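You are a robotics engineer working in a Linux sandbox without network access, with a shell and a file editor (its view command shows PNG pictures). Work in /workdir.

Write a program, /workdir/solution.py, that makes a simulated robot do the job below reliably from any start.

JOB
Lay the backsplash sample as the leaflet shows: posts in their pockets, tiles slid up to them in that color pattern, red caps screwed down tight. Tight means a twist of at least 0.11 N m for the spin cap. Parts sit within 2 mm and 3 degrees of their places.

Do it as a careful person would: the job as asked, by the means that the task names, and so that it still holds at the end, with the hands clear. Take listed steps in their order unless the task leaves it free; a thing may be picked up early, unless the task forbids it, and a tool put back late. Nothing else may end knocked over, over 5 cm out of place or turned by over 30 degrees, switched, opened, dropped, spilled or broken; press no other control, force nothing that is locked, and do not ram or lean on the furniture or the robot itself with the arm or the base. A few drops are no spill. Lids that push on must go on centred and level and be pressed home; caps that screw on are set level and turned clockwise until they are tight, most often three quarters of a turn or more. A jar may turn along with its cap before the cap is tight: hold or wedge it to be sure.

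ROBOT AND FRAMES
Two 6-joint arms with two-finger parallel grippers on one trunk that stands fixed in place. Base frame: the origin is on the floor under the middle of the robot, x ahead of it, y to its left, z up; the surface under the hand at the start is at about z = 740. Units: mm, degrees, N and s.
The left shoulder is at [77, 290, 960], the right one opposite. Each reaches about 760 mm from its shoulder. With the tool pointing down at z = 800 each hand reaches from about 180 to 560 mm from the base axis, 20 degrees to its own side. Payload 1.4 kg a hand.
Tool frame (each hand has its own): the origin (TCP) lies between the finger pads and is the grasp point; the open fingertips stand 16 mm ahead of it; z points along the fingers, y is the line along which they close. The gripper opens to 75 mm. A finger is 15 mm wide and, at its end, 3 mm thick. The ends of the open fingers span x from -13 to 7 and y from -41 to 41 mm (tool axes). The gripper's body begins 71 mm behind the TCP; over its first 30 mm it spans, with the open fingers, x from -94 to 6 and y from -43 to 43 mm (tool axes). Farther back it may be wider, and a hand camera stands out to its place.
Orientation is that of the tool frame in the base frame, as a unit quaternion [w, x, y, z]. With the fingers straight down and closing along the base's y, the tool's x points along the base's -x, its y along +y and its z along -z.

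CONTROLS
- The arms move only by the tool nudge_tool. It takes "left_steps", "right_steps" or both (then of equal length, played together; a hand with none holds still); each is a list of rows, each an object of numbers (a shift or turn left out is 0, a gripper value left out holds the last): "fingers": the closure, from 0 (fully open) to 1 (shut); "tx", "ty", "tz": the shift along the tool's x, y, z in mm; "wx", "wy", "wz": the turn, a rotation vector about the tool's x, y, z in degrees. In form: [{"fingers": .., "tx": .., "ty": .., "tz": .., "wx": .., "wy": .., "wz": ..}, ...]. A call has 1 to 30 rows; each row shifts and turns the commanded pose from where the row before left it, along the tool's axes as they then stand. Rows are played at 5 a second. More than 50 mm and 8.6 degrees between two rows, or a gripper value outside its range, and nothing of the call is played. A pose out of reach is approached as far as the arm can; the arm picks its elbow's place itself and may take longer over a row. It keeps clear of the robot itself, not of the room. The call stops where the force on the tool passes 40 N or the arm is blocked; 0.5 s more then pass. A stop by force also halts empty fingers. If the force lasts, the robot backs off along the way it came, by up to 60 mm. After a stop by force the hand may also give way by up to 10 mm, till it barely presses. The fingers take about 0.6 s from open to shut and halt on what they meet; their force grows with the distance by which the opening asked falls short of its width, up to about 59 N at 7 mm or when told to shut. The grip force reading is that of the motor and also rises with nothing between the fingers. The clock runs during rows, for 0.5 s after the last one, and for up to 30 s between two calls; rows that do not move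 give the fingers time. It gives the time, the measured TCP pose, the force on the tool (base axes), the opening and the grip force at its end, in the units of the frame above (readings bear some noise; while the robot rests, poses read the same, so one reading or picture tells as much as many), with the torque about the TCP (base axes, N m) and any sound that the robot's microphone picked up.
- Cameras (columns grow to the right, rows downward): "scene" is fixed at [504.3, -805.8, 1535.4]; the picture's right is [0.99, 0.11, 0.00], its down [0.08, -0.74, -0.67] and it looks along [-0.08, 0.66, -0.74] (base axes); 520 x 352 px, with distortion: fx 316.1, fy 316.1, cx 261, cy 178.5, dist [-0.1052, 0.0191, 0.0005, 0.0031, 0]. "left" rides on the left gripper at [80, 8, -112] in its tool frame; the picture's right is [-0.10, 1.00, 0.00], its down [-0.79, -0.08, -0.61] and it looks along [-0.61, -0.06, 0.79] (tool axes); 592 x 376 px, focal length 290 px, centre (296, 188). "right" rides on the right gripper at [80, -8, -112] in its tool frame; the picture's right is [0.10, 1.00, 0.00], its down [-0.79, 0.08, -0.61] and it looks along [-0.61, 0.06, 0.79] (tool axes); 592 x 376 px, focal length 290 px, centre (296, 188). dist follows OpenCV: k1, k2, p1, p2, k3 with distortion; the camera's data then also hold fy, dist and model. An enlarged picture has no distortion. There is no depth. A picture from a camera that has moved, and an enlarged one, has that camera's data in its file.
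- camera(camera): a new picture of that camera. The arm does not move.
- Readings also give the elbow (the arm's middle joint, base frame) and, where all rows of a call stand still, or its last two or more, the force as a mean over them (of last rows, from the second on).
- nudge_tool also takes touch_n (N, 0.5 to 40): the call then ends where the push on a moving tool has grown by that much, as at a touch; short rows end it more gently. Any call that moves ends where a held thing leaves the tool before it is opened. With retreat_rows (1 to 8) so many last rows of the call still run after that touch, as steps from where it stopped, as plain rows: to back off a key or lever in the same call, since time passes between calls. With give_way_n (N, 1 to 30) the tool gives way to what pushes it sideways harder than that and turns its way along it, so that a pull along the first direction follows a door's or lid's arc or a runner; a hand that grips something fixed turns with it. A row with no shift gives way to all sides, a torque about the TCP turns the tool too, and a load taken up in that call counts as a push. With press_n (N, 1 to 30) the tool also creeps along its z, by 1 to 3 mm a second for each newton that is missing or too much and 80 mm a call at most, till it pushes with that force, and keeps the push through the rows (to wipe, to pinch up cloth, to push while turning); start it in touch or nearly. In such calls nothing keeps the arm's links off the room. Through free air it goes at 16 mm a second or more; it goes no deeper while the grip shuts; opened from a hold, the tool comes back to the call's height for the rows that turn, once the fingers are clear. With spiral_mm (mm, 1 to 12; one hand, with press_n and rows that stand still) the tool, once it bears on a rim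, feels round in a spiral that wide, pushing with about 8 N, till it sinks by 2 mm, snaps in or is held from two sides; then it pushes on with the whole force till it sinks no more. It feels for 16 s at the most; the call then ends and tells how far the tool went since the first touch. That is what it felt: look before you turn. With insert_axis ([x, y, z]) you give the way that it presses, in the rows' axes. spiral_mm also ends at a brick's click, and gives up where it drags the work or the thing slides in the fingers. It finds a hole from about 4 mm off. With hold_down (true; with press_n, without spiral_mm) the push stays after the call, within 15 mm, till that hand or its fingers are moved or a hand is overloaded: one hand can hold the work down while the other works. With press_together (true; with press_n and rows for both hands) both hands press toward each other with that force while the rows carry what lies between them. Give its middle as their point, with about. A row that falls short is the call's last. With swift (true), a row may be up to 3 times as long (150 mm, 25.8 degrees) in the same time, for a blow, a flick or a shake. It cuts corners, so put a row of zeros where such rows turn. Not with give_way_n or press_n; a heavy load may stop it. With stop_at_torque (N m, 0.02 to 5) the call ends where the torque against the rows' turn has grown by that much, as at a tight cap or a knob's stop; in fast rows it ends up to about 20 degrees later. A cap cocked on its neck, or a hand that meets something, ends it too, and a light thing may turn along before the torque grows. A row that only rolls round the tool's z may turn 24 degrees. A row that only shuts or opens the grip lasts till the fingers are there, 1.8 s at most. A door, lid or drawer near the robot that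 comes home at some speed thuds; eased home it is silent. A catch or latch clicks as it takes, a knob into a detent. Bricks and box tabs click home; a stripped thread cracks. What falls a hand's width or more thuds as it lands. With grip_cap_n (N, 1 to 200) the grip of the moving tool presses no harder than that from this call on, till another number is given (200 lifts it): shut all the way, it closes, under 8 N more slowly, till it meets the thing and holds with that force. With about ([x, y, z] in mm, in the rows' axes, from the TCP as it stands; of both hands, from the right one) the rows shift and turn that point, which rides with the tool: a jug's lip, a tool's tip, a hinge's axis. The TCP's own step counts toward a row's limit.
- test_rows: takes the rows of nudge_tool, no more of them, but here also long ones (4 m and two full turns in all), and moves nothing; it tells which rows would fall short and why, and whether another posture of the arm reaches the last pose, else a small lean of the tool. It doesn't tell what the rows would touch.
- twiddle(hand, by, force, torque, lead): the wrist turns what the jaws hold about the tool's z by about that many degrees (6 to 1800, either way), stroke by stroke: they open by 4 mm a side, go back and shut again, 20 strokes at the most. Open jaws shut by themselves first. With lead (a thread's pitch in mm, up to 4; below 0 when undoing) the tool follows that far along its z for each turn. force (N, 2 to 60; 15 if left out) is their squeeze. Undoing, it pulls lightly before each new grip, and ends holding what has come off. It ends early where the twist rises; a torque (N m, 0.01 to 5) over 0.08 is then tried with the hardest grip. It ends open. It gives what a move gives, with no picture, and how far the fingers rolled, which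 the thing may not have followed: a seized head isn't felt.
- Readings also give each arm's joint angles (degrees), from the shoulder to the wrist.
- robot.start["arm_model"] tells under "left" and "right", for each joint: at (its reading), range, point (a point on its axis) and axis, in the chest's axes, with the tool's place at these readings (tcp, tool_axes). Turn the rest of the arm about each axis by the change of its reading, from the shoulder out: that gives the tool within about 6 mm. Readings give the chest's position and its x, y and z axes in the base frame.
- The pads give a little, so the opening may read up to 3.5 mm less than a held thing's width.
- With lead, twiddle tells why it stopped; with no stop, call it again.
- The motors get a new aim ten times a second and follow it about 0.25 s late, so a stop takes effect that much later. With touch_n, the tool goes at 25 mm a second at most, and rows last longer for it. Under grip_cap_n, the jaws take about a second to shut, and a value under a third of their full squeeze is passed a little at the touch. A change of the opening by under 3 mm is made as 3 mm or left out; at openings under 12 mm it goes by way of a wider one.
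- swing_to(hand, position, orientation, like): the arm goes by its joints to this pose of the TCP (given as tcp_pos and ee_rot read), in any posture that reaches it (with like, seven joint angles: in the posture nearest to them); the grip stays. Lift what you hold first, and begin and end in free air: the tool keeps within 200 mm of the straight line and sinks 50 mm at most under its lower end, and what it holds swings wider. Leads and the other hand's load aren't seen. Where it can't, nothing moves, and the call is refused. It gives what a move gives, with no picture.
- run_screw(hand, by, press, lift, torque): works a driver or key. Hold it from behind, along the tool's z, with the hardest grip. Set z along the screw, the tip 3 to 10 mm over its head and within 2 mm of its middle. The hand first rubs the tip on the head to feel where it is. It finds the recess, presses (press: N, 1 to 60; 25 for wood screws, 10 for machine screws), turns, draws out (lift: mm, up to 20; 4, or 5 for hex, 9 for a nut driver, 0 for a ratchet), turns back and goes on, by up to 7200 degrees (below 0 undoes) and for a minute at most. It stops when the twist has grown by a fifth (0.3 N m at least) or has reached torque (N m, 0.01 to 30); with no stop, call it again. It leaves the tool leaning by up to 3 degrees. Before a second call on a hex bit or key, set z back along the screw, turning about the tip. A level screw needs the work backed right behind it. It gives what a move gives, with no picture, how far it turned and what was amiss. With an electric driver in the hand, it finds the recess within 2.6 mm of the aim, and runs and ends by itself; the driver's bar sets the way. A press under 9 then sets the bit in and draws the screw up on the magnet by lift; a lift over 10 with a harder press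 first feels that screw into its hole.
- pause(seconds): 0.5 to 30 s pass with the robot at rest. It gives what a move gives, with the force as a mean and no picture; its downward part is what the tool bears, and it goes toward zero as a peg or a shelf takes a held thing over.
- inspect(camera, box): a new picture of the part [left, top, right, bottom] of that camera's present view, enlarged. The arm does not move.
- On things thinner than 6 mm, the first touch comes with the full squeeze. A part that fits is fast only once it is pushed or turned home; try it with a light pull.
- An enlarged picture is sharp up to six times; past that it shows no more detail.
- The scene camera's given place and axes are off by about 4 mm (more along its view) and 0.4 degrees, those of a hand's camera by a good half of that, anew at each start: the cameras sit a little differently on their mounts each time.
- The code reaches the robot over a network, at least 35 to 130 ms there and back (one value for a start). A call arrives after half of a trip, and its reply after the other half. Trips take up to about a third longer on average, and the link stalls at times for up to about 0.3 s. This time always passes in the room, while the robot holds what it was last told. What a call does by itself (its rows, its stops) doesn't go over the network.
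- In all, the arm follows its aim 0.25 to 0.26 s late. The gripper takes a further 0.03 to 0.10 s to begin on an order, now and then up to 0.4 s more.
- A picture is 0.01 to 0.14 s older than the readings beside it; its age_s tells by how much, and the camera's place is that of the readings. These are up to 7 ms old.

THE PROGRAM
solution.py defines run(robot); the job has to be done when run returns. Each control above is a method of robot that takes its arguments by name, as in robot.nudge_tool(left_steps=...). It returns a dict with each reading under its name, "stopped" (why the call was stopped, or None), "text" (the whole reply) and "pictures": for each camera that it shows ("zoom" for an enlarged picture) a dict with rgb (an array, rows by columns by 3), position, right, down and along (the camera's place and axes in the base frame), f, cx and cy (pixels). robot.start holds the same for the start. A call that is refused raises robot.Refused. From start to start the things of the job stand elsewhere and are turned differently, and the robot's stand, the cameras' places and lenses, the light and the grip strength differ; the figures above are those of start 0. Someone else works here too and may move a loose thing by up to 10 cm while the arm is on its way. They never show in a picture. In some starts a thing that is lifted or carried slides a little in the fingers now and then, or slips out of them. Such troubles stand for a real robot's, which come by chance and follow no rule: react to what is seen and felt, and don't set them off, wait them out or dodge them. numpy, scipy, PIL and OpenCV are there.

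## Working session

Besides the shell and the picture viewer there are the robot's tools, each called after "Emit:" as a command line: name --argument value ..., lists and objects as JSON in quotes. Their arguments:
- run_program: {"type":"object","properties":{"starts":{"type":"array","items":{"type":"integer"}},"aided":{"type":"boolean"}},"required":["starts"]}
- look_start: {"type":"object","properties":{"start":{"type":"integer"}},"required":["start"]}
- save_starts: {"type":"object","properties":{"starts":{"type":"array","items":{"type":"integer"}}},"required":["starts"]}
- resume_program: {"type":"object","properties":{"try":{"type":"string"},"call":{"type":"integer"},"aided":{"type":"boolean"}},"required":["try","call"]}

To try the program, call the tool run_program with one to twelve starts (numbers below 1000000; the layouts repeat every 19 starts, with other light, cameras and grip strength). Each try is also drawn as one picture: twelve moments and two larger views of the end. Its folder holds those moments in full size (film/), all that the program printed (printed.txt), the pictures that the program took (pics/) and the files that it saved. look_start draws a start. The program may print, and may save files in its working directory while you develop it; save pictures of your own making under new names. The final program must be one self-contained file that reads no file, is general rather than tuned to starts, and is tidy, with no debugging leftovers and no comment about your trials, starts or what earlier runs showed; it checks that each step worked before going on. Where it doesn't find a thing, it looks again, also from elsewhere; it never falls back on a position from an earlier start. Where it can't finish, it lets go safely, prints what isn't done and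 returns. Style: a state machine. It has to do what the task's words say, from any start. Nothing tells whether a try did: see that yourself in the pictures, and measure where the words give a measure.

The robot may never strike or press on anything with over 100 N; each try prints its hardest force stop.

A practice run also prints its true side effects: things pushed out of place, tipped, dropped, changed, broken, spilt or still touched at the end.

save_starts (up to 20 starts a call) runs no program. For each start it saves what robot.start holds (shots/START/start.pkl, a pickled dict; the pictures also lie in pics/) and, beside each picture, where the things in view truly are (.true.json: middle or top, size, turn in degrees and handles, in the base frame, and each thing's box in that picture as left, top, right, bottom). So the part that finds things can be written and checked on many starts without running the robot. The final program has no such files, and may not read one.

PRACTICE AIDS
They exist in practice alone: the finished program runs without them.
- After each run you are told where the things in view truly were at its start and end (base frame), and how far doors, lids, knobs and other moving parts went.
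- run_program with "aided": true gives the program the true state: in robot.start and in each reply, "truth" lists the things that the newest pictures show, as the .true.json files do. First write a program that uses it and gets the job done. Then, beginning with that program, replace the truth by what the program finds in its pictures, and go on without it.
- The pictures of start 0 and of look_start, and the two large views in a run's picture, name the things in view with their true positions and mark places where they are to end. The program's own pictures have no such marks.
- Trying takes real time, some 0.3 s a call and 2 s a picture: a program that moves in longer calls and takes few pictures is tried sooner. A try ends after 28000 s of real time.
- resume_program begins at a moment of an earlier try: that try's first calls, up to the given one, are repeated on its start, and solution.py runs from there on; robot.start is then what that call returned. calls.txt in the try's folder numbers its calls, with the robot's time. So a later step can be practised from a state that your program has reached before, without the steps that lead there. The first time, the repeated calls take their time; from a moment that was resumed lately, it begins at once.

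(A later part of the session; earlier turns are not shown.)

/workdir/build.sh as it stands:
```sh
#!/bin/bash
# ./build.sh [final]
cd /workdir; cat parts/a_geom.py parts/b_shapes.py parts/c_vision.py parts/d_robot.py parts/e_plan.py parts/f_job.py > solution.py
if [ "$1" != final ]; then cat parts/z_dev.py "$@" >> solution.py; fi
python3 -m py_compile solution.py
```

Emit:
run_program --starts '[195,196,197,198,199,200,201,202,203,204,205,206]'

```text
start 195: the program ran to its end; ended at 939 s after 611 calls; force stops 0; side effects: none; picture: runs/035_start195/film.png
truly, at the start (base frame, mm): tile backer board middle [402.0, -184.0, 749.0], turned 89.0 degrees; green long tile middle [507.0, -482.0, 758.0], turned -88.0 degrees; white long tile middle [489.0, 165.0, 758.0], turned -89.0 degrees; green long tile middle [409.0, 163.0, 758.0], turned -89.0 degrees; white half tile middle [427.0, -485.0, 758.0], turned -88.0 degrees; blue half tile middle [347.0, -488.0, 758.0], turned -88.0 degrees; leveling post middle [293.0, 198.0, 764.0], turned -110.0 degrees; leveling post middle [276.0, -530.0, 764.0], turned -88.0 degrees; spin cap middle [337.0, 121.0, 760.0], turned 116.0 degrees; spin cap middle [420.0, -558.0, 760.0], turned -94.0 degrees; left tile board middle [374.0, 163.0, 747.0], turned -89.0 degrees; right tile board middle [392.0, -486.0, 747.0], turned -88.0 degrees
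truly, at the end (base frame, mm): tile backer board middle [403.0, -184.0, 749.0], turned 89.0 degrees; green long tile middle [430.0, -184.0, 758.0], turned 90.0 degrees; white long tile middle [377.0, -107.0, 758.0], turned -91.0 degrees; green long tile middle [375.0, -260.0, 758.0], turned -90.0 degrees; white half tile middle [428.0, -299.0, 758.0], turned 89.0 degrees; blue half tile middle [431.0, -70.0, 758.0], turned 89.0 degrees; leveling post middle [403.0, -108.0, 768.0], turned -92.0 degrees; spin cap middle [401.0, -260.0, 776.0], turned -122.0 degrees; spin cap middle [403.0, -108.0, 776.0], turned 76.0 degrees; right tile board middle [392.0, -486.0, 747.0], turned -88.0 degrees; left tile board middle [374.0, 163.0, 747.0], turned -89.0 degrees
The right post is in place.
The left post is in place.
The rear left green long tile is in place.
The rear right white long tile is in place.
The front right blue half tile is in place.
The front left white half tile is in place.
Setback in PUT: the right arm was stopped: stopped in row 9 (right hand): the held thing left the tool; the commanded pose is now the measured one.
The green long tile has left the hand.
Setback in PUT: the green long tile is not in the hand as it was taken.
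Setback in PUT: the green long tile is not in the hand as it was taken.
Setback in PUT: the green long tile is not in the hand as it was taken.
The front middle green long tile is in place.
The left cap is in place.
The right cap is in place.
The sample is laid and both caps are tight.

start 196: the program ran to its end; ended at 851 s after 556 calls; force stops 0; side effects: none; picture: runs/035_start196/film.png
truly, at the start (base frame, mm): tile backer board middle [377.0, -16.0, 749.0], turned -106.0 degrees; green long tile middle [515.0, -352.0, 758.0], turned -94.0 degrees; white long tile middle [529.0, 348.0, 758.0], turned -85.0 degrees; green long tile middle [449.0, 340.0, 758.0], turned -85.0 degrees; white half tile middle [436.0, -346.0, 758.0], turned -94.0 degrees; blue half tile middle [356.0, -340.0, 758.0], turned -94.0 degrees; leveling post middle [351.0, 361.0, 764.0], turned 141.0 degrees; leveling post middle [443.0, -424.0, 764.0], turned 76.0 degrees; spin cap middle [376.0, 261.0, 760.0], turned 67.0 degrees; spin cap middle [456.0, -267.0, 760.0], turned 111.0 degrees; right tile board middle [401.0, -344.0, 747.0], turned -94.0 degrees; left tile board middle [414.0, 337.0, 747.0], turned -85.0 degrees
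truly, at the end (base frame, mm): tile backer board middle [377.0, -15.0, 749.0], turned -106.0 degrees; green long tile middle [351.0, -8.0, 758.0], turned 74.0 degrees; white long tile middle [382.0, -96.0, 758.0], turned -106.0 degrees; green long tile middle [424.0, 51.0, 758.0], turned 74.0 degrees; white half tile middle [383.0, 102.0, 758.0], turned 74.0 degrees; blue half tile middle [320.0, -118.0, 758.0], turned -106.0 degrees; leveling post middle [397.0, 59.0, 768.0], turned 74.0 degrees; leveling post middle [357.0, -89.0, 768.0], turned -108.0 degrees; spin cap middle [397.0, 59.0, 776.0], turned -110.0 degrees; spin cap middle [357.0, -89.0, 776.0], turned 30.0 degrees; right tile board middle [401.0, -344.0, 747.0], turned -94.0 degrees; left tile board middle [414.0, 337.0, 747.0], turned -85.0 degrees; cold handle middle [494.0, 800.0, 787.0], turned -90.0 degrees
No post is where it was seen.
The left post is in place.
The right post is in place.
Setback in PUT: the left arm was stopped: stopped in row 6 (left hand): the held thing left the tool; the commanded pose is now the measured one.
The green long tile has left the hand.
The rear left green long tile is in place.
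The rear right white long tile is in place.
The front right blue half tile is in place.
The front left white half tile is in place.
The front middle green long tile is in place.
The left cap is in place.
The right cap is in place.
The sample is laid and both caps are tight.

start 197: the program ran to its end; ended at 1019 s after 713 calls; force stops 0; side effects: none; picture: runs/035_start197/film.png
truly, at the start (base frame, mm): tile backer board middle [500.0, -162.0, 749.0], turned -101.0 degrees; green long tile middle [573.0, -498.0, 758.0], turned -89.0 degrees; white long tile middle [555.0, 151.0, 758.0], turned -97.0 degrees; green long tile middle [475.0, 161.0, 758.0], turned -97.0 degrees; white half tile middle [493.0, -499.0, 758.0], turned -89.0 degrees; blue half tile middle [413.0, -500.0, 758.0], turned -89.0 degrees; leveling post middle [329.0, 251.0, 764.0], turned -177.0 degrees; leveling post middle [283.0, -566.0, 758.0], turned 83.0 degrees; spin cap middle [414.0, 215.0, 760.0], turned 6.0 degrees; spin cap middle [324.0, -418.0, 760.0], turned 39.0 degrees; right tile board middle [458.0, -499.0, 747.0], turned -89.0 degrees; left tile board middle [441.0, 166.0, 747.0], turned -97.0 degrees
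truly, at the end (base frame, mm): tile backer board middle [501.0, -162.0, 749.0], turned -101.0 degrees; green long tile middle [474.0, -156.0, 758.0], turned -101.0 degrees; white long tile middle [512.0, -242.0, 758.0], turned -102.0 degrees; green long tile middle [541.0, -92.0, 758.0], turned -101.0 degrees; white half tile middle [497.0, -44.0, 758.0], turned 78.0 degrees; blue half tile middle [453.0, -269.0, 758.0], turned 79.0 degrees; leveling post middle [486.0, -237.0, 768.0], turned -102.0 degrees; leveling post middle [515.0, -87.0, 768.0], turned -102.0 degrees; spin cap middle [486.0, -237.0, 776.0], turned -179.0 degrees; spin cap middle [515.0, -87.0, 776.0], turned -118.0 degrees; right tile board middle [458.0, -499.0, 747.0], turned -89.0 degrees; cold handle middle [544.0, 650.0, 787.0], turned -90.0 degrees; left tile board middle [440.0, 166.0, 747.0], turned -97.0 degrees
The left post is in place.
The right post is in place.
The rear left green long tile is in place.
The rear right white long tile is in place.
The front right blue half tile is in place.
The front left white half tile is in place.
The front middle green long tile is in place.
The left cap is in place.
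The right cap is in place.
The sample is laid and both caps are tight.

start 198: the program ran to its end; ended at 940 s after 723 calls; force stops 0; side effects: none; picture: runs/035_start198/film.png
truly, at the start (base frame, mm): tile backer board middle [470.0, -111.0, 749.0], turned 103.0 degrees; green long tile middle [647.0, -446.0, 758.0], turned -88.0 degrees; white long tile middle [606.0, 233.0, 758.0], turned -87.0 degrees; green long tile middle [526.0, 228.0, 758.0], turned -87.0 degrees; white half tile middle [567.0, -449.0, 758.0], turned -88.0 degrees; blue half tile middle [487.0, -453.0, 758.0], turned -88.0 degrees; leveling post middle [436.0, 213.0, 764.0], turned 175.0 degrees; leveling post middle [377.0, -524.0, 762.0], turned 24.0 degrees; spin cap middle [346.0, 198.0, 760.0], turned -176.0 degrees; spin cap middle [371.0, -377.0, 759.0], turned -110.0 degrees; right tile board middle [532.0, -451.0, 747.0], turned -88.0 degrees; left tile board middle [491.0, 226.0, 747.0], turned -87.0 degrees; cold handle middle [594.0, 700.0, 787.0], turned -90.0 degrees
truly, at the end (base frame, mm): tile backer board middle [470.0, -111.0, 749.0], turned 103.0 degrees; green long tile middle [491.0, -73.0, 763.0], turned 101.0 degrees; white long tile middle [427.0, -42.0, 758.0], turned -77.0 degrees; green long tile middle [462.0, -191.0, 758.0], turned -77.0 degrees; white half tile middle [521.0, -217.0, 758.0], turned -77.0 degrees; blue half tile middle [471.0, 7.0, 758.0], turned -77.0 degrees; leveling post middle [453.0, -36.0, 768.0], turned -77.0 degrees; leveling post middle [487.0, -186.0, 768.0], turned 103.0 degrees; spin cap middle [441.0, 1.0, 782.0], turned 25.0 degrees; spin cap middle [371.0, -377.0, 759.0], turned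 -111.0 degrees; right tile board middle [532.0, -451.0, 747.0], turned -88.0 degrees; left tile board middle [491.0, 226.0, 747.0], turned -87.0 degrees; cold handle middle [594.0, 700.0, 787.0], turned -90.0 degrees
The left post is in place.
The right post is in place.
The rear left green long tile is in place.
The rear right white long tile is in place.
The front right blue half tile is in place.
The front left white half tile is in place.
The front middle green long tile does not sit as it should.
The front middle green long tile does not sit as it should.
The front middle green long tile does not sit as it should.
The front middle green long tile does not sit as it should.
Setback in PUT: the right hand stays 7 mm from its aim.
The front middle green long tile does not sit as it should.
The front middle green long tile does not sit as it should.
The front middle green long tile is in place.
The right cap does not sit as it should.
Not found: cap
Not done: left cap, right cap.

start 199: the program ran to its end; ended at 1118 s after 778 calls; force stops 0; side effects: none; picture: runs/035_start199/film.png
truly, at the start (base frame, mm): tile backer board middle [540.0, -12.0, 749.0], turned -84.0 degrees; green long tile middle [632.0, -315.0, 758.0], turned -69.0 degrees; white long tile middle [616.0, 318.0, 758.0], turned -85.0 degrees; green long tile middle [536.0, 311.0, 758.0], turned -85.0 degrees; white half tile middle [557.0, -343.0, 758.0], turned -69.0 degrees; blue half tile middle [482.0, -372.0, 758.0], turned -69.0 degrees; leveling post middle [415.0, 397.0, 762.0], turned -173.0 degrees; leveling post middle [523.0, -253.0, 762.0], turned -120.0 degrees; spin cap middle [338.0, 301.0, 758.0], turned 74.0 degrees; spin cap middle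 [568.0, -420.0, 760.0], turned -146.0 degrees; left tile board middle [501.0, 308.0, 747.0], turned -85.0 degrees; right tile board middle [524.0, -356.0, 747.0], turned -69.0 degrees
truly, at the end (base frame, mm): tile backer board middle [540.0, -12.0, 749.0], turned -84.0 degrees; green long tile middle [514.0, -14.0, 758.0], turned 96.0 degrees; white long tile middle [574.0, -86.0, 758.0], turned 96.0 degrees; green long tile middle [559.0, 67.0, 758.0], turned -84.0 degrees; white half tile middle [502.0, 100.0, 758.0], turned 95.0 degrees; blue half tile middle [525.0, -128.0, 758.0], turned 96.0 degrees; leveling post middle [533.0, 64.0, 768.0], turned -85.0 degrees; leveling post middle [549.0, -88.0, 768.0], turned -85.0 degrees; spin cap middle [533.0, 64.0, 776.0], turned 63.0 degrees; spin cap middle [549.0, -88.0, 776.0], turned -102.0 degrees; left tile board middle [501.0, 307.0, 747.0], turned -85.0 degrees; right tile board middle [524.0, -356.0, 747.0], turned -69.0 degrees
The left post is in place.
The right post is in place.
The rear left green long tile is in place.
The rear right white long tile is in place.
The front right blue half tile is in place.
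The front left white half tile is in place.
The front middle green long tile does not sit as it should.
The front middle green long tile is in place.
The front middle green long tile stands 1.9 mm off.
The left cap is in place.
The right cap is in place.
The sample is laid and both caps are tight.

start 200: the program ran to its end; ended at 1123 s after 796 calls; force stops 0; side effects: none; picture: runs/035_start200/film.png
truly, at the start (base frame, mm): tile backer board middle [545.0, -120.0, 749.0], turned 91.0 degrees; green long tile middle [600.0, -473.0, 758.0], turned -98.0 degrees; white long tile middle [653.0, 188.0, 758.0], turned -92.0 degrees; green long tile middle [573.0, 191.0, 758.0], turned -92.0 degrees; white half tile middle [521.0, -462.0, 758.0], turned -98.0 degrees; blue half tile middle [441.0, -452.0, 758.0], turned -98.0 degrees; leveling post middle [442.0, 277.0, 764.0], turned 15.0 degrees; leveling post middle [354.0, -421.0, 764.0], turned 127.0 degrees; spin cap middle [506.0, 271.0, 760.0], turned 156.0 degrees; spin cap middle [457.0, -537.0, 760.0], turned -176.0 degrees; left tile board middle [538.0, 193.0, 747.0], turned -92.0 degrees; right tile board middle [486.0, -458.0, 747.0], turned -98.0 degrees
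truly, at the end (base frame, mm): tile backer board middle [546.0, -120.0, 749.0], turned 91.0 degrees; green long tile middle [573.0, -120.0, 758.0], turned 91.0 degrees; white long tile middle [517.0, -44.0, 758.0], turned -90.0 degrees; green long tile middle [521.0, -197.0, 758.0], turned -89.0 degrees; white half tile middle [574.0, -234.0, 758.0], turned -88.0 degrees; blue half tile middle [570.0, -5.0, 758.0], turned 91.0 degrees; leveling post middle [544.0, -44.0, 768.0], turned -90.0 degrees; spin cap middle [544.0, -44.0, 776.0], turned 79.0 degrees; spin cap middle [547.0, -197.0, 776.0], turned -6.0 degrees; right tile board middle [486.0, -458.0, 747.0], turned -98.0 degrees; cold handle middle [594.0, 700.0, 787.0], turned -90.0 degrees; left tile board middle [538.0, 193.0, 747.0], turned -92.0 degrees
The left post is in place.
The right post is in place.
The rear left green long tile is in place.
The rear right white long tile is in place.
The front right blue half tile is in place.
The front left white half tile is in place.
Setback in PUT: the right hand stays 11 mm from its aim.
The front middle green long tile is in place.
The left cap is in place.
Setback in SCREW: the fingers closed to 34.5 mm on the cap.
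The front right blue half tile stands 2.3 mm off.
The right cap is in place.
The sample is laid and both caps are tight.

start 201: the program ran to its end; ended at 861 s after 600 calls; force stops 0; side effects: none; picture: runs/035_start201/film.png
truly, at the start (base frame, mm): tile backer board middle [405.0, -248.0, 749.0], turned -90.0 degrees; green long tile middle [510.0, -555.0, 758.0], turned -89.0 degrees; white long tile middle [459.0, 166.0, 758.0], turned -96.0 degrees; green long tile middle [380.0, 174.0, 758.0], turned -96.0 degrees; white half tile middle [430.0, -556.0, 758.0], turned -89.0 degrees; blue half tile middle [350.0, -557.0, 758.0], turned -89.0 degrees; leveling post middle [290.0, 91.0, 762.0], turned -95.0 degrees; leveling post middle [364.0, -638.0, 764.0], turned 21.0 degrees; spin cap middle [311.0, 202.0, 760.0], turned -79.0 degrees; spin cap middle [237.0, -476.0, 759.0], turned -33.0 degrees; right tile board middle [395.0, -557.0, 747.0], turned -89.0 degrees; left tile board middle [345.0, 178.0, 747.0], turned -96.0 degrees
truly, at the end (base frame, mm): tile backer board middle [405.0, -248.0, 749.0], turned -90.0 degrees; green long tile middle [378.0, -248.0, 758.0], turned 90.0 degrees; white long tile middle [431.0, -325.0, 758.0], turned -90.0 degrees; green long tile middle [431.0, -172.0, 758.0], turned -90.0 degrees; white half tile middle [378.0, -134.0, 758.0], turned 90.0 degrees; blue half tile middle [378.0, -363.0, 758.0], turned -90.0 degrees; leveling post middle [405.0, -172.0, 768.0], turned 88.0 degrees; leveling post middle [405.0, -325.0, 768.0], turned -92.0 degrees; spin cap middle [405.0, -325.0, 776.0], turned 144.0 degrees; spin cap middle [405.0, -172.0, 776.0], turned -35.0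 degrees; right tile board middle [395.0, -557.0, 747.0], turned -89.0 degrees; cold handle middle [444.0, 600.0, 787.0], turned -90.0 degrees; left tile board middle [345.0, 178.0, 747.0], turned -96.0 degrees; bearing ring middle [540.0, 600.0, 760.0], turned -90.0 degrees; diverter board middle [550.0, 635.0, 748.0], turned -90.0 degrees; cold cartridge middle [570.0, 683.0, 775.0], turned -90.0 degrees
The left post is in place.
The right post does not sit as it should.
The right post is in place.
The rear left green long tile is in place.
The rear right white long tile is in place.
The front right blue half tile is in place.
The front left white half tile is in place.
The front middle green long tile is in place.
The left cap is in place.
The right cap is in place.
The sample is laid and both caps are tight.

start 202: the program ran to its end; ended at 843 s after 559 calls; force stops 0; side effects: none; picture: runs/035_start202/film.png
truly, at the start (base frame, mm): tile backer board middle [363.0, -48.0, 749.0], turned -99.0 degrees; green long tile middle [474.0, -441.0, 758.0], turned -76.0 degrees; white long tile middle [459.0, 294.0, 758.0], turned -85.0 degrees; green long tile middle [379.0, 287.0, 758.0], turned -85.0 degrees; white half tile middle [396.0, -460.0, 758.0], turned -76.0 degrees; blue half tile middle [318.0, -480.0, 758.0], turned -76.0 degrees; leveling post middle [270.0, 337.0, 764.0], turned -16.0 degrees; leveling post middle [327.0, -377.0, 762.0], turned 157.0 degrees; spin cap middle [237.0, 257.0, 760.0], turned -79.0 degrees; spin cap middle [239.0, -483.0, 760.0], turned 157.0 degrees; left tile board middle [344.0, 284.0, 747.0], turned -85.0 degrees; right tile board middle [362.0, -469.0, 747.0], turned -76.0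 degrees; teal crew t-shirt middle [672.0, 363.0, 784.0], its own corners (two of the hem, then the upper outer ends) [[578.0, 355.0, 743.0], [682.0, 382.0, 742.0], [591.0, 234.0, 752.0], [603.0, 423.0, 741.0]], the middle of its top edge [782.0, 331.0, 744.0], 12% lying open
truly, at the end (base frame, mm): tile backer board middle [363.0, -48.0, 749.0], turned -99.0 degrees; green long tile middle [337.0, -44.0, 758.0], turned 81.0 degrees; white long tile middle [377.0, -128.0, 758.0], turned -100.0 degrees; green long tile middle [402.0, 23.0, 758.0], turned -99.0 degrees; white half tile middle [356.0, 70.0, 758.0], turned 80.0 degrees; blue half tile middle [318.0, -157.0, 758.0], turned 81.0 degrees; leveling post middle [376.0, 28.0, 768.0], turned -100.0 degrees; leveling post middle [351.0, -123.0, 768.0], turned -101.0 degrees; spin cap middle [376.0, 28.0, 776.0], turned 120.0 degrees; spin cap middle [351.0, -123.0, 776.0], turned 46.0 degrees; right tile board middle [362.0, -469.0, 747.0], turned -76.0 degrees; left tile board middle [344.0, 284.0, 747.0], turned -85.0 degrees; teal crew t-shirt middle [672.0, 363.0, 784.0], its own corners (two of the hem, then the upper outer ends) [[578.0, 355.0, 743.0], [682.0, 382.0, 742.0], [591.0, 234.0, 752.0], [603.0, 423.0, 741.0]], the middle of its top edge [782.0, 331.0, 744.0], 12% lying open; bearing ring middle [540.0, 750.0, 760.0], turned -90.0 degrees
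The left post is in place.
The right post is in place.
The rear left green long tile is in place.
The rear right white long tile does not sit as it should.
The rear right white long tile is in place.
The front right blue half tile is in place.
The front left white half tile is in place.
The front middle green long tile is in place.
The left cap is in place.
The right cap is in place.
The sample is laid and both caps are tight.

start 203: the program ran to its end; ended at 880 s after 593 calls; force stops 0; side effects: none; picture: runs/035_start203/film.png
truly, at the start (base frame, mm): tile backer board middle [462.0, -225.0, 749.0], turned -94.0 degrees; green long tile middle [545.0, -527.0, 758.0], turned -87.0 degrees; white long tile middle [564.0, 113.0, 758.0], turned -84.0 degrees; green long tile middle [484.0, 106.0, 758.0], turned -84.0 degrees; white half tile middle [465.0, -531.0, 758.0], turned -87.0 degrees; blue half tile middle [385.0, -536.0, 758.0], turned -87.0 degrees; leveling post middle [325.0, 169.0, 764.0], turned 119.0 degrees; leveling post middle [481.0, -631.0, 761.0], turned 85.0 degrees; spin cap middle [312.0, 67.0, 760.0], turned 95.0 degrees; spin cap middle [345.0, -617.0, 760.0], turned -29.0 degrees; cold handle middle [544.0, 600.0, 787.0], turned -90.0 degrees; right tile board middle [430.0, -534.0, 747.0], turned -87.0 degrees; left tile board middle [450.0, 102.0, 747.0], turned -84.0 degrees; knurled bonnet nut middle [550.0, 683.0, 766.0], turned -90.0 degrees; bearing ring middle [640.0, 600.0, 760.0], turned -90.0 degrees
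truly, at the end (base frame, mm): tile backer board middle [462.0, -225.0, 749.0], turned -94.0 degrees; green long tile middle [435.0, -223.0, 758.0], turned 86.0 degrees; white long tile middle [482.0, -303.0, 758.0], turned -94.0 degrees; green long tile middle [494.0, -151.0, 758.0], turned -95.0 degrees; blue half tile middle [427.0, -337.0, 758.0], turned -94.0 degrees; leveling post middle [456.0, -301.0, 768.0], turned 86.0 degrees; spin cap middle [468.0, -149.0, 776.0], turned -19.0 degrees; spin cap middle [305.0, -623.0, 763.0], turned -91.0 degrees; right tile board middle [430.0, -534.0, 747.0], turned -87.0 degrees; cold handle middle [544.0, 600.0, 787.0], turned -90.0 degrees; knurled bonnet nut middle [550.0, 683.0, 766.0], turned -90.0 degrees; bearing ring middle [640.0, 600.0, 760.0], turned -90.0 degrees; cold index cap middle [614.0, 683.0, 757.0], turned -90.0 degrees; left tile board middle [449.0, 102.0, 747.0], turned -84.0 degrees
The left post is in place.
The right post is in place.
The rear left green long tile is in place.
The rear right white long tile is in place.
Setback in PUT: the right arm was stopped: stopped in row 5 (right hand): the held thing left the tool; the commanded pose is now the measured one.
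The blue half tile has left the hand.
The front right blue half tile is in place.
The front left white half tile is in place.
The front middle green long tile is in place.
The left cap is in place.
Setback in PUT: the right arm was stopped: stopped in row 6 (right hand): the held thing left the tool; the commanded pose is now the measured one.
The cap has left the hand.
Not found: cap
Not done: right cap.

start 204: the program ran to its end; ended at 828 s after 530 calls; force stops 0; side effects: none; picture: runs/035_start204/film.png
truly, at the start (base frame, mm): tile backer board middle [374.0, -35.0, 749.0], turned 93.0 degrees; green long tile middle [507.0, -342.0, 758.0], turned -85.0 degrees; white long tile middle [517.0, 295.0, 758.0], turned -120.0 degrees; green long tile middle [447.0, 335.0, 758.0], turned -120.0 degrees; white half tile middle [427.0, -349.0, 758.0], turned -85.0 degrees; blue half tile middle [347.0, -355.0, 758.0], turned -85.0 degrees; leveling post middle [367.0, 338.0, 764.0], turned -16.0 degrees; leveling post middle [232.0, -427.0, 761.0], turned -168.0 degrees; spin cap middle [314.0, 380.0, 760.0], turned -173.0 degrees; spin cap middle [360.0, -436.0, 760.0], turned -36.0 degrees; right tile board middle [392.0, -352.0, 747.0], turned -85.0 degrees; left tile board middle [417.0, 352.0, 747.0], turned -120.0 degrees
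truly, at the end (base frame, mm): tile backer board middle [374.0, -35.0, 749.0], turned 93.0 degrees; green long tile middle [401.0, -33.0, 758.0], turned 93.0 degrees; white long tile middle [343.0, 41.0, 758.0], turned 93.0 degrees; green long tile middle [352.0, -112.0, 758.0], turned 93.0 degrees; white half tile middle [407.0, -148.0, 758.0], turned 93.0 degrees; blue half tile middle [394.0, 81.0, 758.0], turned 94.0 degrees; leveling post middle [369.0, 42.0, 768.0], turned -88.0 degrees; leveling post middle [378.0, -111.0, 768.0], turned 92.0 degrees; spin cap middle [369.0, 42.0, 776.0], turned 139.0 degrees; spin cap middle [378.0, -111.0, 776.0], turned 4.0 degrees; right tile board middle [392.0, -352.0, 747.0], turned -85.0 degrees; left tile board middle [417.0, 352.0, 747.0], turned -120.0 degrees; cold handle middle [494.0, 800.0, 787.0], turned -90.0 degrees
The left post is in place.
The right post is in place.
The rear left green long tile is in place.
The rear right white long tile is in place.
The front right blue half tile is in place.
The front left white half tile is in place.
The front middle green long tile is in place.
The right cap is in place.
The left cap is in place.
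The sample is laid and both caps are tight.

start 205: the program ran to its end; ended at 976 s after 701 calls; force stops 0; side effects: none; picture: runs/035_start205/film.png
truly, at the start (base frame, mm): tile backer board middle [448.0, -131.0, 749.0], turned 8.0 degrees; green long tile middle [572.0, -535.0, 758.0], turned -90.0 degrees; white long tile middle [565.0, 195.0, 758.0], turned -73.0 degrees; green long tile middle [488.0, 172.0, 758.0], turned -73.0 degrees; white half tile middle [492.0, -535.0, 758.0], turned -90.0 degrees; blue half tile middle [412.0, -534.0, 758.0], turned -90.0 degrees; leveling post middle [362.0, 220.0, 764.0], turned 153.0 degrees; leveling post middle [353.0, -432.0, 761.0], turned -2.0 degrees; spin cap middle [443.0, 63.0, 759.0], turned -158.0 degrees; spin cap middle [344.0, -594.0, 760.0], turned -34.0 degrees; right tile board middle [457.0, -535.0, 747.0], turned -90.0 degrees; cold handle middle [544.0, 650.0, 787.0], turned -90.0 degrees; left tile board middle [455.0, 161.0, 747.0], turned -73.0 degrees
truly, at the end (base frame, mm): tile backer board middle [448.0, -131.0, 749.0], turned 8.0 degrees; green long tile middle [452.0, -158.0, 758.0], turned 8.0 degrees; white long tile middle [521.0, -95.0, 758.0], turned 7.0 degrees; green long tile middle [370.0, -115.0, 758.0], turned 8.0 degrees; white half tile middle [338.0, -172.0, 758.0], turned 7.0 degrees; blue half tile middle [566.0, -142.0, 758.0], turned 7.0 degrees; leveling post middle [372.0, -142.0, 768.0], turned 6.0 degrees; leveling post middle [524.0, -121.0, 768.0], turned 6.0 degrees; spin cap middle [524.0, -121.0, 776.0], turned 150.0 degrees; spin cap middle [372.0, -142.0, 776.0], turned 88.0 degrees; right tile board middle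 [457.0, -535.0, 747.0], turned -90.0 degrees; cold handle middle [544.0, 650.0, 787.0], turned -90.0 degrees; left tile board middle [455.0, 161.0, 747.0], turned -73.0 degrees; knurled bonnet nut middle [550.0, 733.0, 766.0], turned -90.0 degrees
The right post is in place.
The left post is in place.
The rear left green long tile is in place.
The rear right white long tile is in place.
The front right blue half tile is in place.
The front left white half tile is in place.
The front middle green long tile is in place.
The front right blue half tile stands 2.2 mm off.
The right cap is in place.
The front left white half tile stands 1.4 mm off.
The left cap is in place.
The sample is laid and both caps are tight.

start 206: the program ran to its end; ended at 929 s after 639 calls; force stops 0; side effects: none; picture: runs/035_start206/film.png
truly, at the start (base frame, mm): tile backer board middle [447.0, -44.0, 749.0], turned -13.0 degrees; green long tile middle [605.0, -472.0, 758.0], turned -81.0 degrees; white long tile middle [594.0, 258.0, 758.0], turned -99.0 degrees; green long tile middle [515.0, 271.0, 758.0], turned -99.0 degrees; white half tile middle [526.0, -485.0, 758.0], turned -81.0 degrees; blue half tile middle [447.0, -498.0, 758.0], turned -81.0 degrees; leveling post middle [302.0, 287.0, 758.0], turned -47.0 degrees; leveling post middle [349.0, -513.0, 764.0], turned 177.0 degrees; spin cap middle [382.0, 301.0, 760.0], turned 174.0 degrees; spin cap middle [290.0, -367.0, 755.0], turned 21.0 degrees; left tile board middle [480.0, 277.0, 747.0], turned -99.0 degrees; right tile board middle [492.0, -491.0, 747.0], turned -81.0 degrees
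truly, at the end (base frame, mm): tile backer board middle [447.0, -45.0, 749.0], turned -13.0 degrees; green long tile middle [440.0, -71.0, 758.0], turned 167.0 degrees; white long tile middle [527.0, -35.0, 758.0], turned 167.0 degrees; green long tile middle [378.0, -2.0, 758.0], turned 167.0 degrees; white half tile middle [329.0, -45.0, 758.0], turned -13.0 degrees; blue half tile middle [552.0, -96.0, 758.0], turned -13.0 degrees; leveling post middle [372.0, -28.0, 768.0], turned -15.0 degrees; spin cap middle [372.0, -28.0, 776.0], turned -166.0 degrees; spin cap middle [521.0, -61.0, 776.0], turned 94.0 degrees; right tile board middle [492.0, -490.0, 747.0], turned -81.0 degrees; left tile board middle [480.0, 277.0, 747.0], turned -99.0 degrees; cold handle middle [544.0, 700.0, 787.0], turned -90.0 degrees
The left post is in place.
The right post is in place.
The rear left green long tile is in place.
The rear right white long tile is in place.
Setback in PUT: the right arm was stopped: stopped in row 11 (right hand): the held thing left the tool; the commanded pose is now the measured one.
The blue half tile has left the hand.
The front right blue half tile is in place.
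The front left white half tile is in place.
The front middle green long tile is in place.
The right cap is in place.
The left cap is in place.
The sample is laid and both caps are tight.
```

View /workdir/runs/035_start198/film.png

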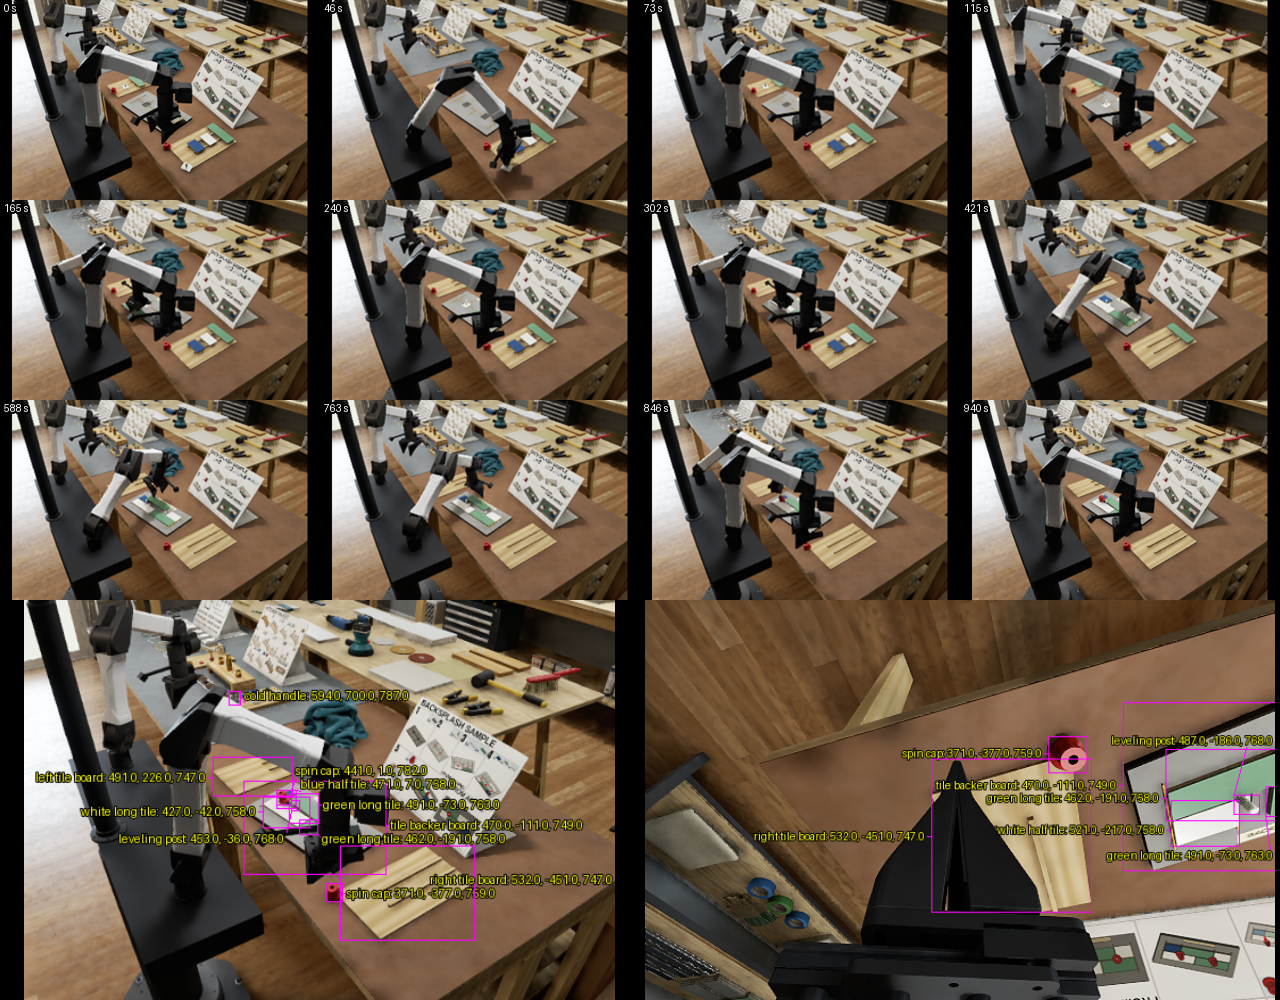

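```bash
cd /workdir; ls runs/035_start198 runs/035_start198/pics | head -20; ls runs/035_start198/pics | wc -l; sed -n 1,10p runs/035_start198/calls.txt; cat mont.py
```

```text
runs/035_start198:
calls.txt
film
film.png
pics
printed.txt
solution.py

runs/035_start198/pics:
000_left.json
000_left.png
000_right.json
000_right.png
000_scene.json
000_scene.png
003_left.json
003_left.png
007_left.json
007_left.png
010_left.json
416
1 4.0 s nudge_tool
2 4.8 s swing_to
3 4.9 s camera
4 7.9 s nudge_tool
5 8.7 s swing_to
6 8.8 s camera
7 11.8 s nudge_tool
8 12.6 s swing_to
9 12.7 s camera
10 15.1 s nudge_tool
import sys,cv2,numpy as np
def mont(files,out,cols=3,scale=1.0,label=True):
    ims=[]
    for f in files:
        im=cv2.imread(f) if isinstance(f,str) else f
        im=cv2.resize(im,None,fx=scale,fy=scale,interpolation=cv2.INTER_CUBIC if scale>1 else cv2.INTER_AREA)
        if label and isinstance(f,str): cv2.putText(im,f.split('/')[-1][:-4],(4,14),0,0.5,(0,255,255),1)
        ims.append(im)
    H=max(i.shape[0] for i in ims);W=max(i.shape[1] for i in ims)
    rows=(len(ims)+cols-1)//cols
    a=np.zeros((rows*H,cols*W,3),np.uint8)
    for k,i in enumerate(ims): a[k//cols*H:k//cols*H+i.shape[0],k%cols*W:k%cols*W+i.shape[1]]=i
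    cv2.imwrite(out,a)
if __name__=='__main__':
    mont(sys.argv[4:],sys.argv[1],int(sys.argv[2]),float(sys.argv[3]))
```

```bash
cd /workdir; grep -E "camera|inspect" runs/035_start198/calls.txt | awk '$2>395 && $2<860 {printf "%s:%s:%s ", $1,$2,substr($4,1,1)}'; echo; ls runs/035_start198/pics/*.png | xargs -n1 basename | tr '\n' ' '
```

```text
288:395.1:i 289:395.2:c 296:409.1:c 297:409.3:i 300:414.8:c 309:425.7:c 310:425.8:i 313:435.2:c 316:439.6:i 326:456.4:c 328:458.2:i 336:474.3:i 337:474.4:c 344:480.9:i 345:481.0:c 348:483.7:i 349:483.8:c 353:486.9:i 354:487.0:c 361:500.0:c 362:500.1:i 365:506.5:c 367:508.2:i 373:515.9:i 374:516.0:c 378:519.3:i 379:519.4:c 384:523.5:i 385:523.6:c 388:526.0:i 389:526.1:c 396:539.2:c 397:539.3:i 400:545.6:c 402:547.2:i 411:558.0:i 412:558.1:c 418:563.4:i 419:563.5:c 422:565.6:i 423:565.7:c 425:566.8:i 426:566.9:c 429:569.1:i 430:569.2:c 437:582.1:c 438:582.2:i 441:588.6:c 443:590.4:i 452:601.4:i 453:601.5:c 459:607.0:i 460:607.1:c 467:620.0:c 468:620.2:i 471:626.5:c 473:628.1:i 479:636.0:i 480:636.3:c 491:648.9:i 492:649.0:c 498:654.5:i 499:654.6:c 506:667.7:c 507:667.8:i 510:674.1:c 512:675.7:i 519:684.5:i 520:684.5:c 525:689.0:i 526:689.1:c 532:694.3:i 533:694.4:c 536:696.5:i 537:696.6:c 544:710.0:c 545:710.1:i 548:716.4:c 551:719.0:i 557:726.7:i 558:726.8:c 564:732.3:i 565:732.4:c 568:734.5:i 569:734.6:c 573:737.7:i 574:737.8:c 579:741.9:i 580:742.0:c 590:758.3:c 591:758.4:i 594:763.9:c 602:774.4:c 603:774.5:i 606:777.7:c 616:788.9:c 617:789.0:i 620:792.2:c 630:803.4:c 631:803.5:i 637:816.5:c 639:818.0:i 647:832.7:i 648:832.8:c 652:836.3:i 653:836.4:c 660:845.7:c 661:845.9:i 664:850.3:c 665:850.4:i 668:855.7:c 671:858.8:c 
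000_left.png 000_right.png 000_scene.png 003_left.png 007_left.png 010_left.png 016_right.png 020_right.png 023_right.png 027_right.png 029_zoom.png 031_zoom.png 042_zoom.png 043_right.png 047_zoom.png 048_right.png 057_right.png 058_zoom.png 065_left.png 067_zoom.png 076_zoom.png 077_left.png 081_zoom.png 082_left.png 091_left.png 092_zoom.png 095_left.png 099_left.png 102_left.png 108_right.png 112_right.png 115_right.png 119_right.png 125_left.png 127_zoom.png 135_zoom.png 136_left.png 141_zoom.png 142_left.png 152_right.png 157_zoom.png 163_zoom.png 164_right.png 169_zoom.png 170_right.png 178_right.png 179_zoom.png 182_right.png 193_right.png 194_zoom.png 200_left.png 203_zoom.png 212_left.png 214_zoom.png 220_zoom.png 221_left.png 228_zoom.png 229_left.png 237_left.png 238_zoom.png 241_left.png 251_left.png 252_zoom.png 258_right.png 260_zoom.png 267_zoom.png 268_right.png 273_zoom.png 274_right.png 277_zoom.png 278_right.png 285_right.png 286_zoom.png 290_right.png 298_right.png 299_zoom.png 302_right.png 305_zoom.png 311_zoom.png 312_right.png 316_zoom.png 317_right.png 320_zoom.png 321_right.png 324_zoom.png 325_right.png 333_right.png 334_zoom.png 337_right.png 347_right.png 348_zoom.png 351_right.png 354_zoom.png 365_right.png 367_zoom.png 376_zoom.png 377_right.png 384_zoom.png 385_right.png 388_zoom.png 389_right.png 393_zoom.png 394_right.png 402_right.png 403_zoom.png 406_right.png 408_zoom.png 414_zoom.png 415_right.png 419_zoom.png 420_right.png 425_zoom.png 426_right.png 430_zoom.png 431_right.png 438_right.png 439_zoom.png 442_right.png 444_zoom.png 454_zoom.png 455_right.png 461_zoom.png 462_right.png 465_zoom.png 466_right.png 468_zoom.png 469_right.png 472_zoom.png 473_right.png 480_right.png 481_zoom.png 485_right.png 487_zoom.png 496_zoom.png 497_right.png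 503_zoom.png 504_right.png 512_right.png 513_zoom.png 516_right.png 518_zoom.png 524_zoom.png 525_right.png 536_zoom.png 537_right.png 544_zoom.png 545_right.png 552_right.png 553_zoom.png 556_right.png 558_zoom.png 565_zoom.png 566_right.png 572_zoom.png 573_right.png 579_zoom.png 580_right.png 583_zoom.png 584_right.png 591_right.png 592_zoom.png 595_right.png 598_zoom.png 605_zoom.png 606_right.png 612_zoom.png 613_right.png 616_zoom.png 617_right.png 621_zoom.png 622_right.png 627_zoom.png 628_right.png 638_right.png 639_zoom.png 643_right.png 651_right.png 652_zoom.png 655_right.png 665_right.png 666_zoom.png 669_right.png 680_right.png 681_zoom.png 687_left.png 689_zoom.png 697_zoom.png 698_left.png 702_zoom.png 703_left.png 711_left.png 712_zoom.png 715_left.png 716_zoom.png 719_left.png 722_left.png 727_right.png 730_right.png 735_left.png 741_right.png 746_left.png 749_left.png 752_left.png 757_right.png 760_right.png 763_right.png 768_left.png 773_right.png 
```

```bash
cd /workdir/runs/035_start198/pics; python3 /workdir/mont.py /workdir/tmp/m.png 3 0.75 348_zoom.png 384_zoom.png 393_zoom.png 394_right.png 402_right.png 403_zoom.png 408_zoom.png 430_zoom.png 431_right.png 439_zoom.png 472_zoom.png 481_zoom.png
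```

```text
(no output)
```

View /workdir/tmp/m.png

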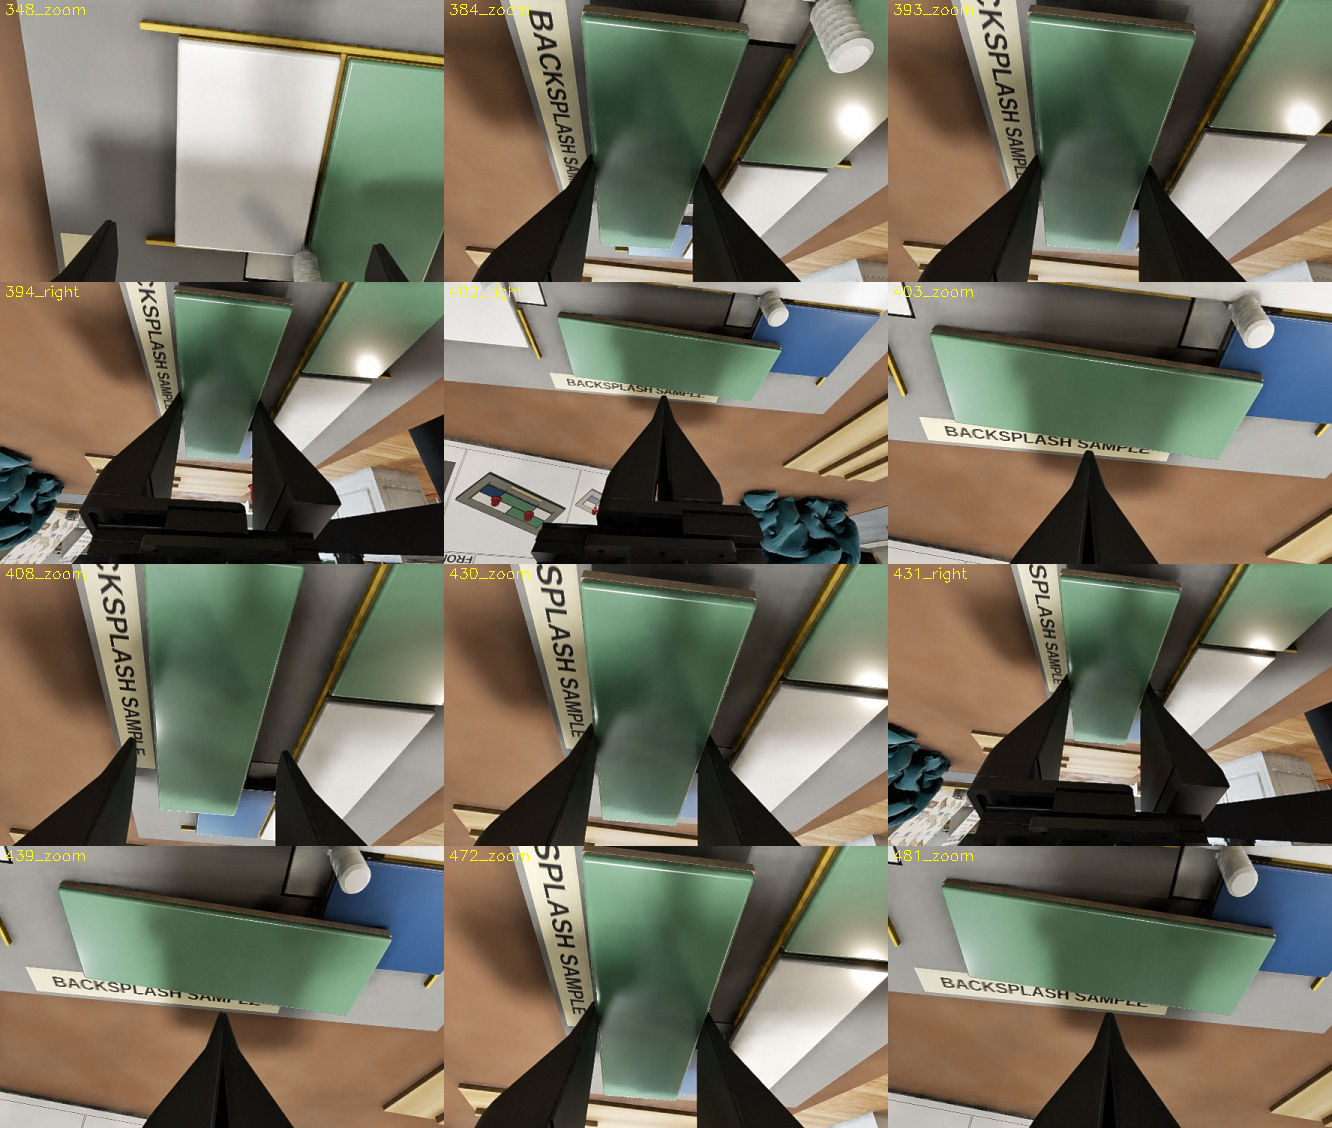

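```bash
cd /workdir; ./build.sh; cat runs/035_start198/pics/394_right.json; cd runs/035_start203/pics; ls *.png | tail -32 | tr '\n' ' '
```

```text
{"position": [544.0, -191.4, 863.3], "right": [-0.962, -0.2722, 0.0193], "down": [-0.1285, 0.5142, 0.8481], "along": [-0.2407, 0.8133, -0.5297], "f": 289.7, "cx": 296.0, "cy": 188.0, "age_s": 0.086}475_zoom.png 476_right.png 483_zoom.png 484_right.png 491_right.png 492_zoom.png 495_right.png 496_zoom.png 573_right.png 574_zoom.png 577_right.png 578_zoom.png 581_right.png 582_zoom.png 585_right.png 586_zoom.png 591_right.png 593_zoom.png 603_right.png 606_right.png 609_right.png 612_right.png 615_right.png 619_right.png 622_right.png 627_left.png 630_left.png 633_left.png 636_left.png 639_left.png 642_left.png 645_left.png 
```

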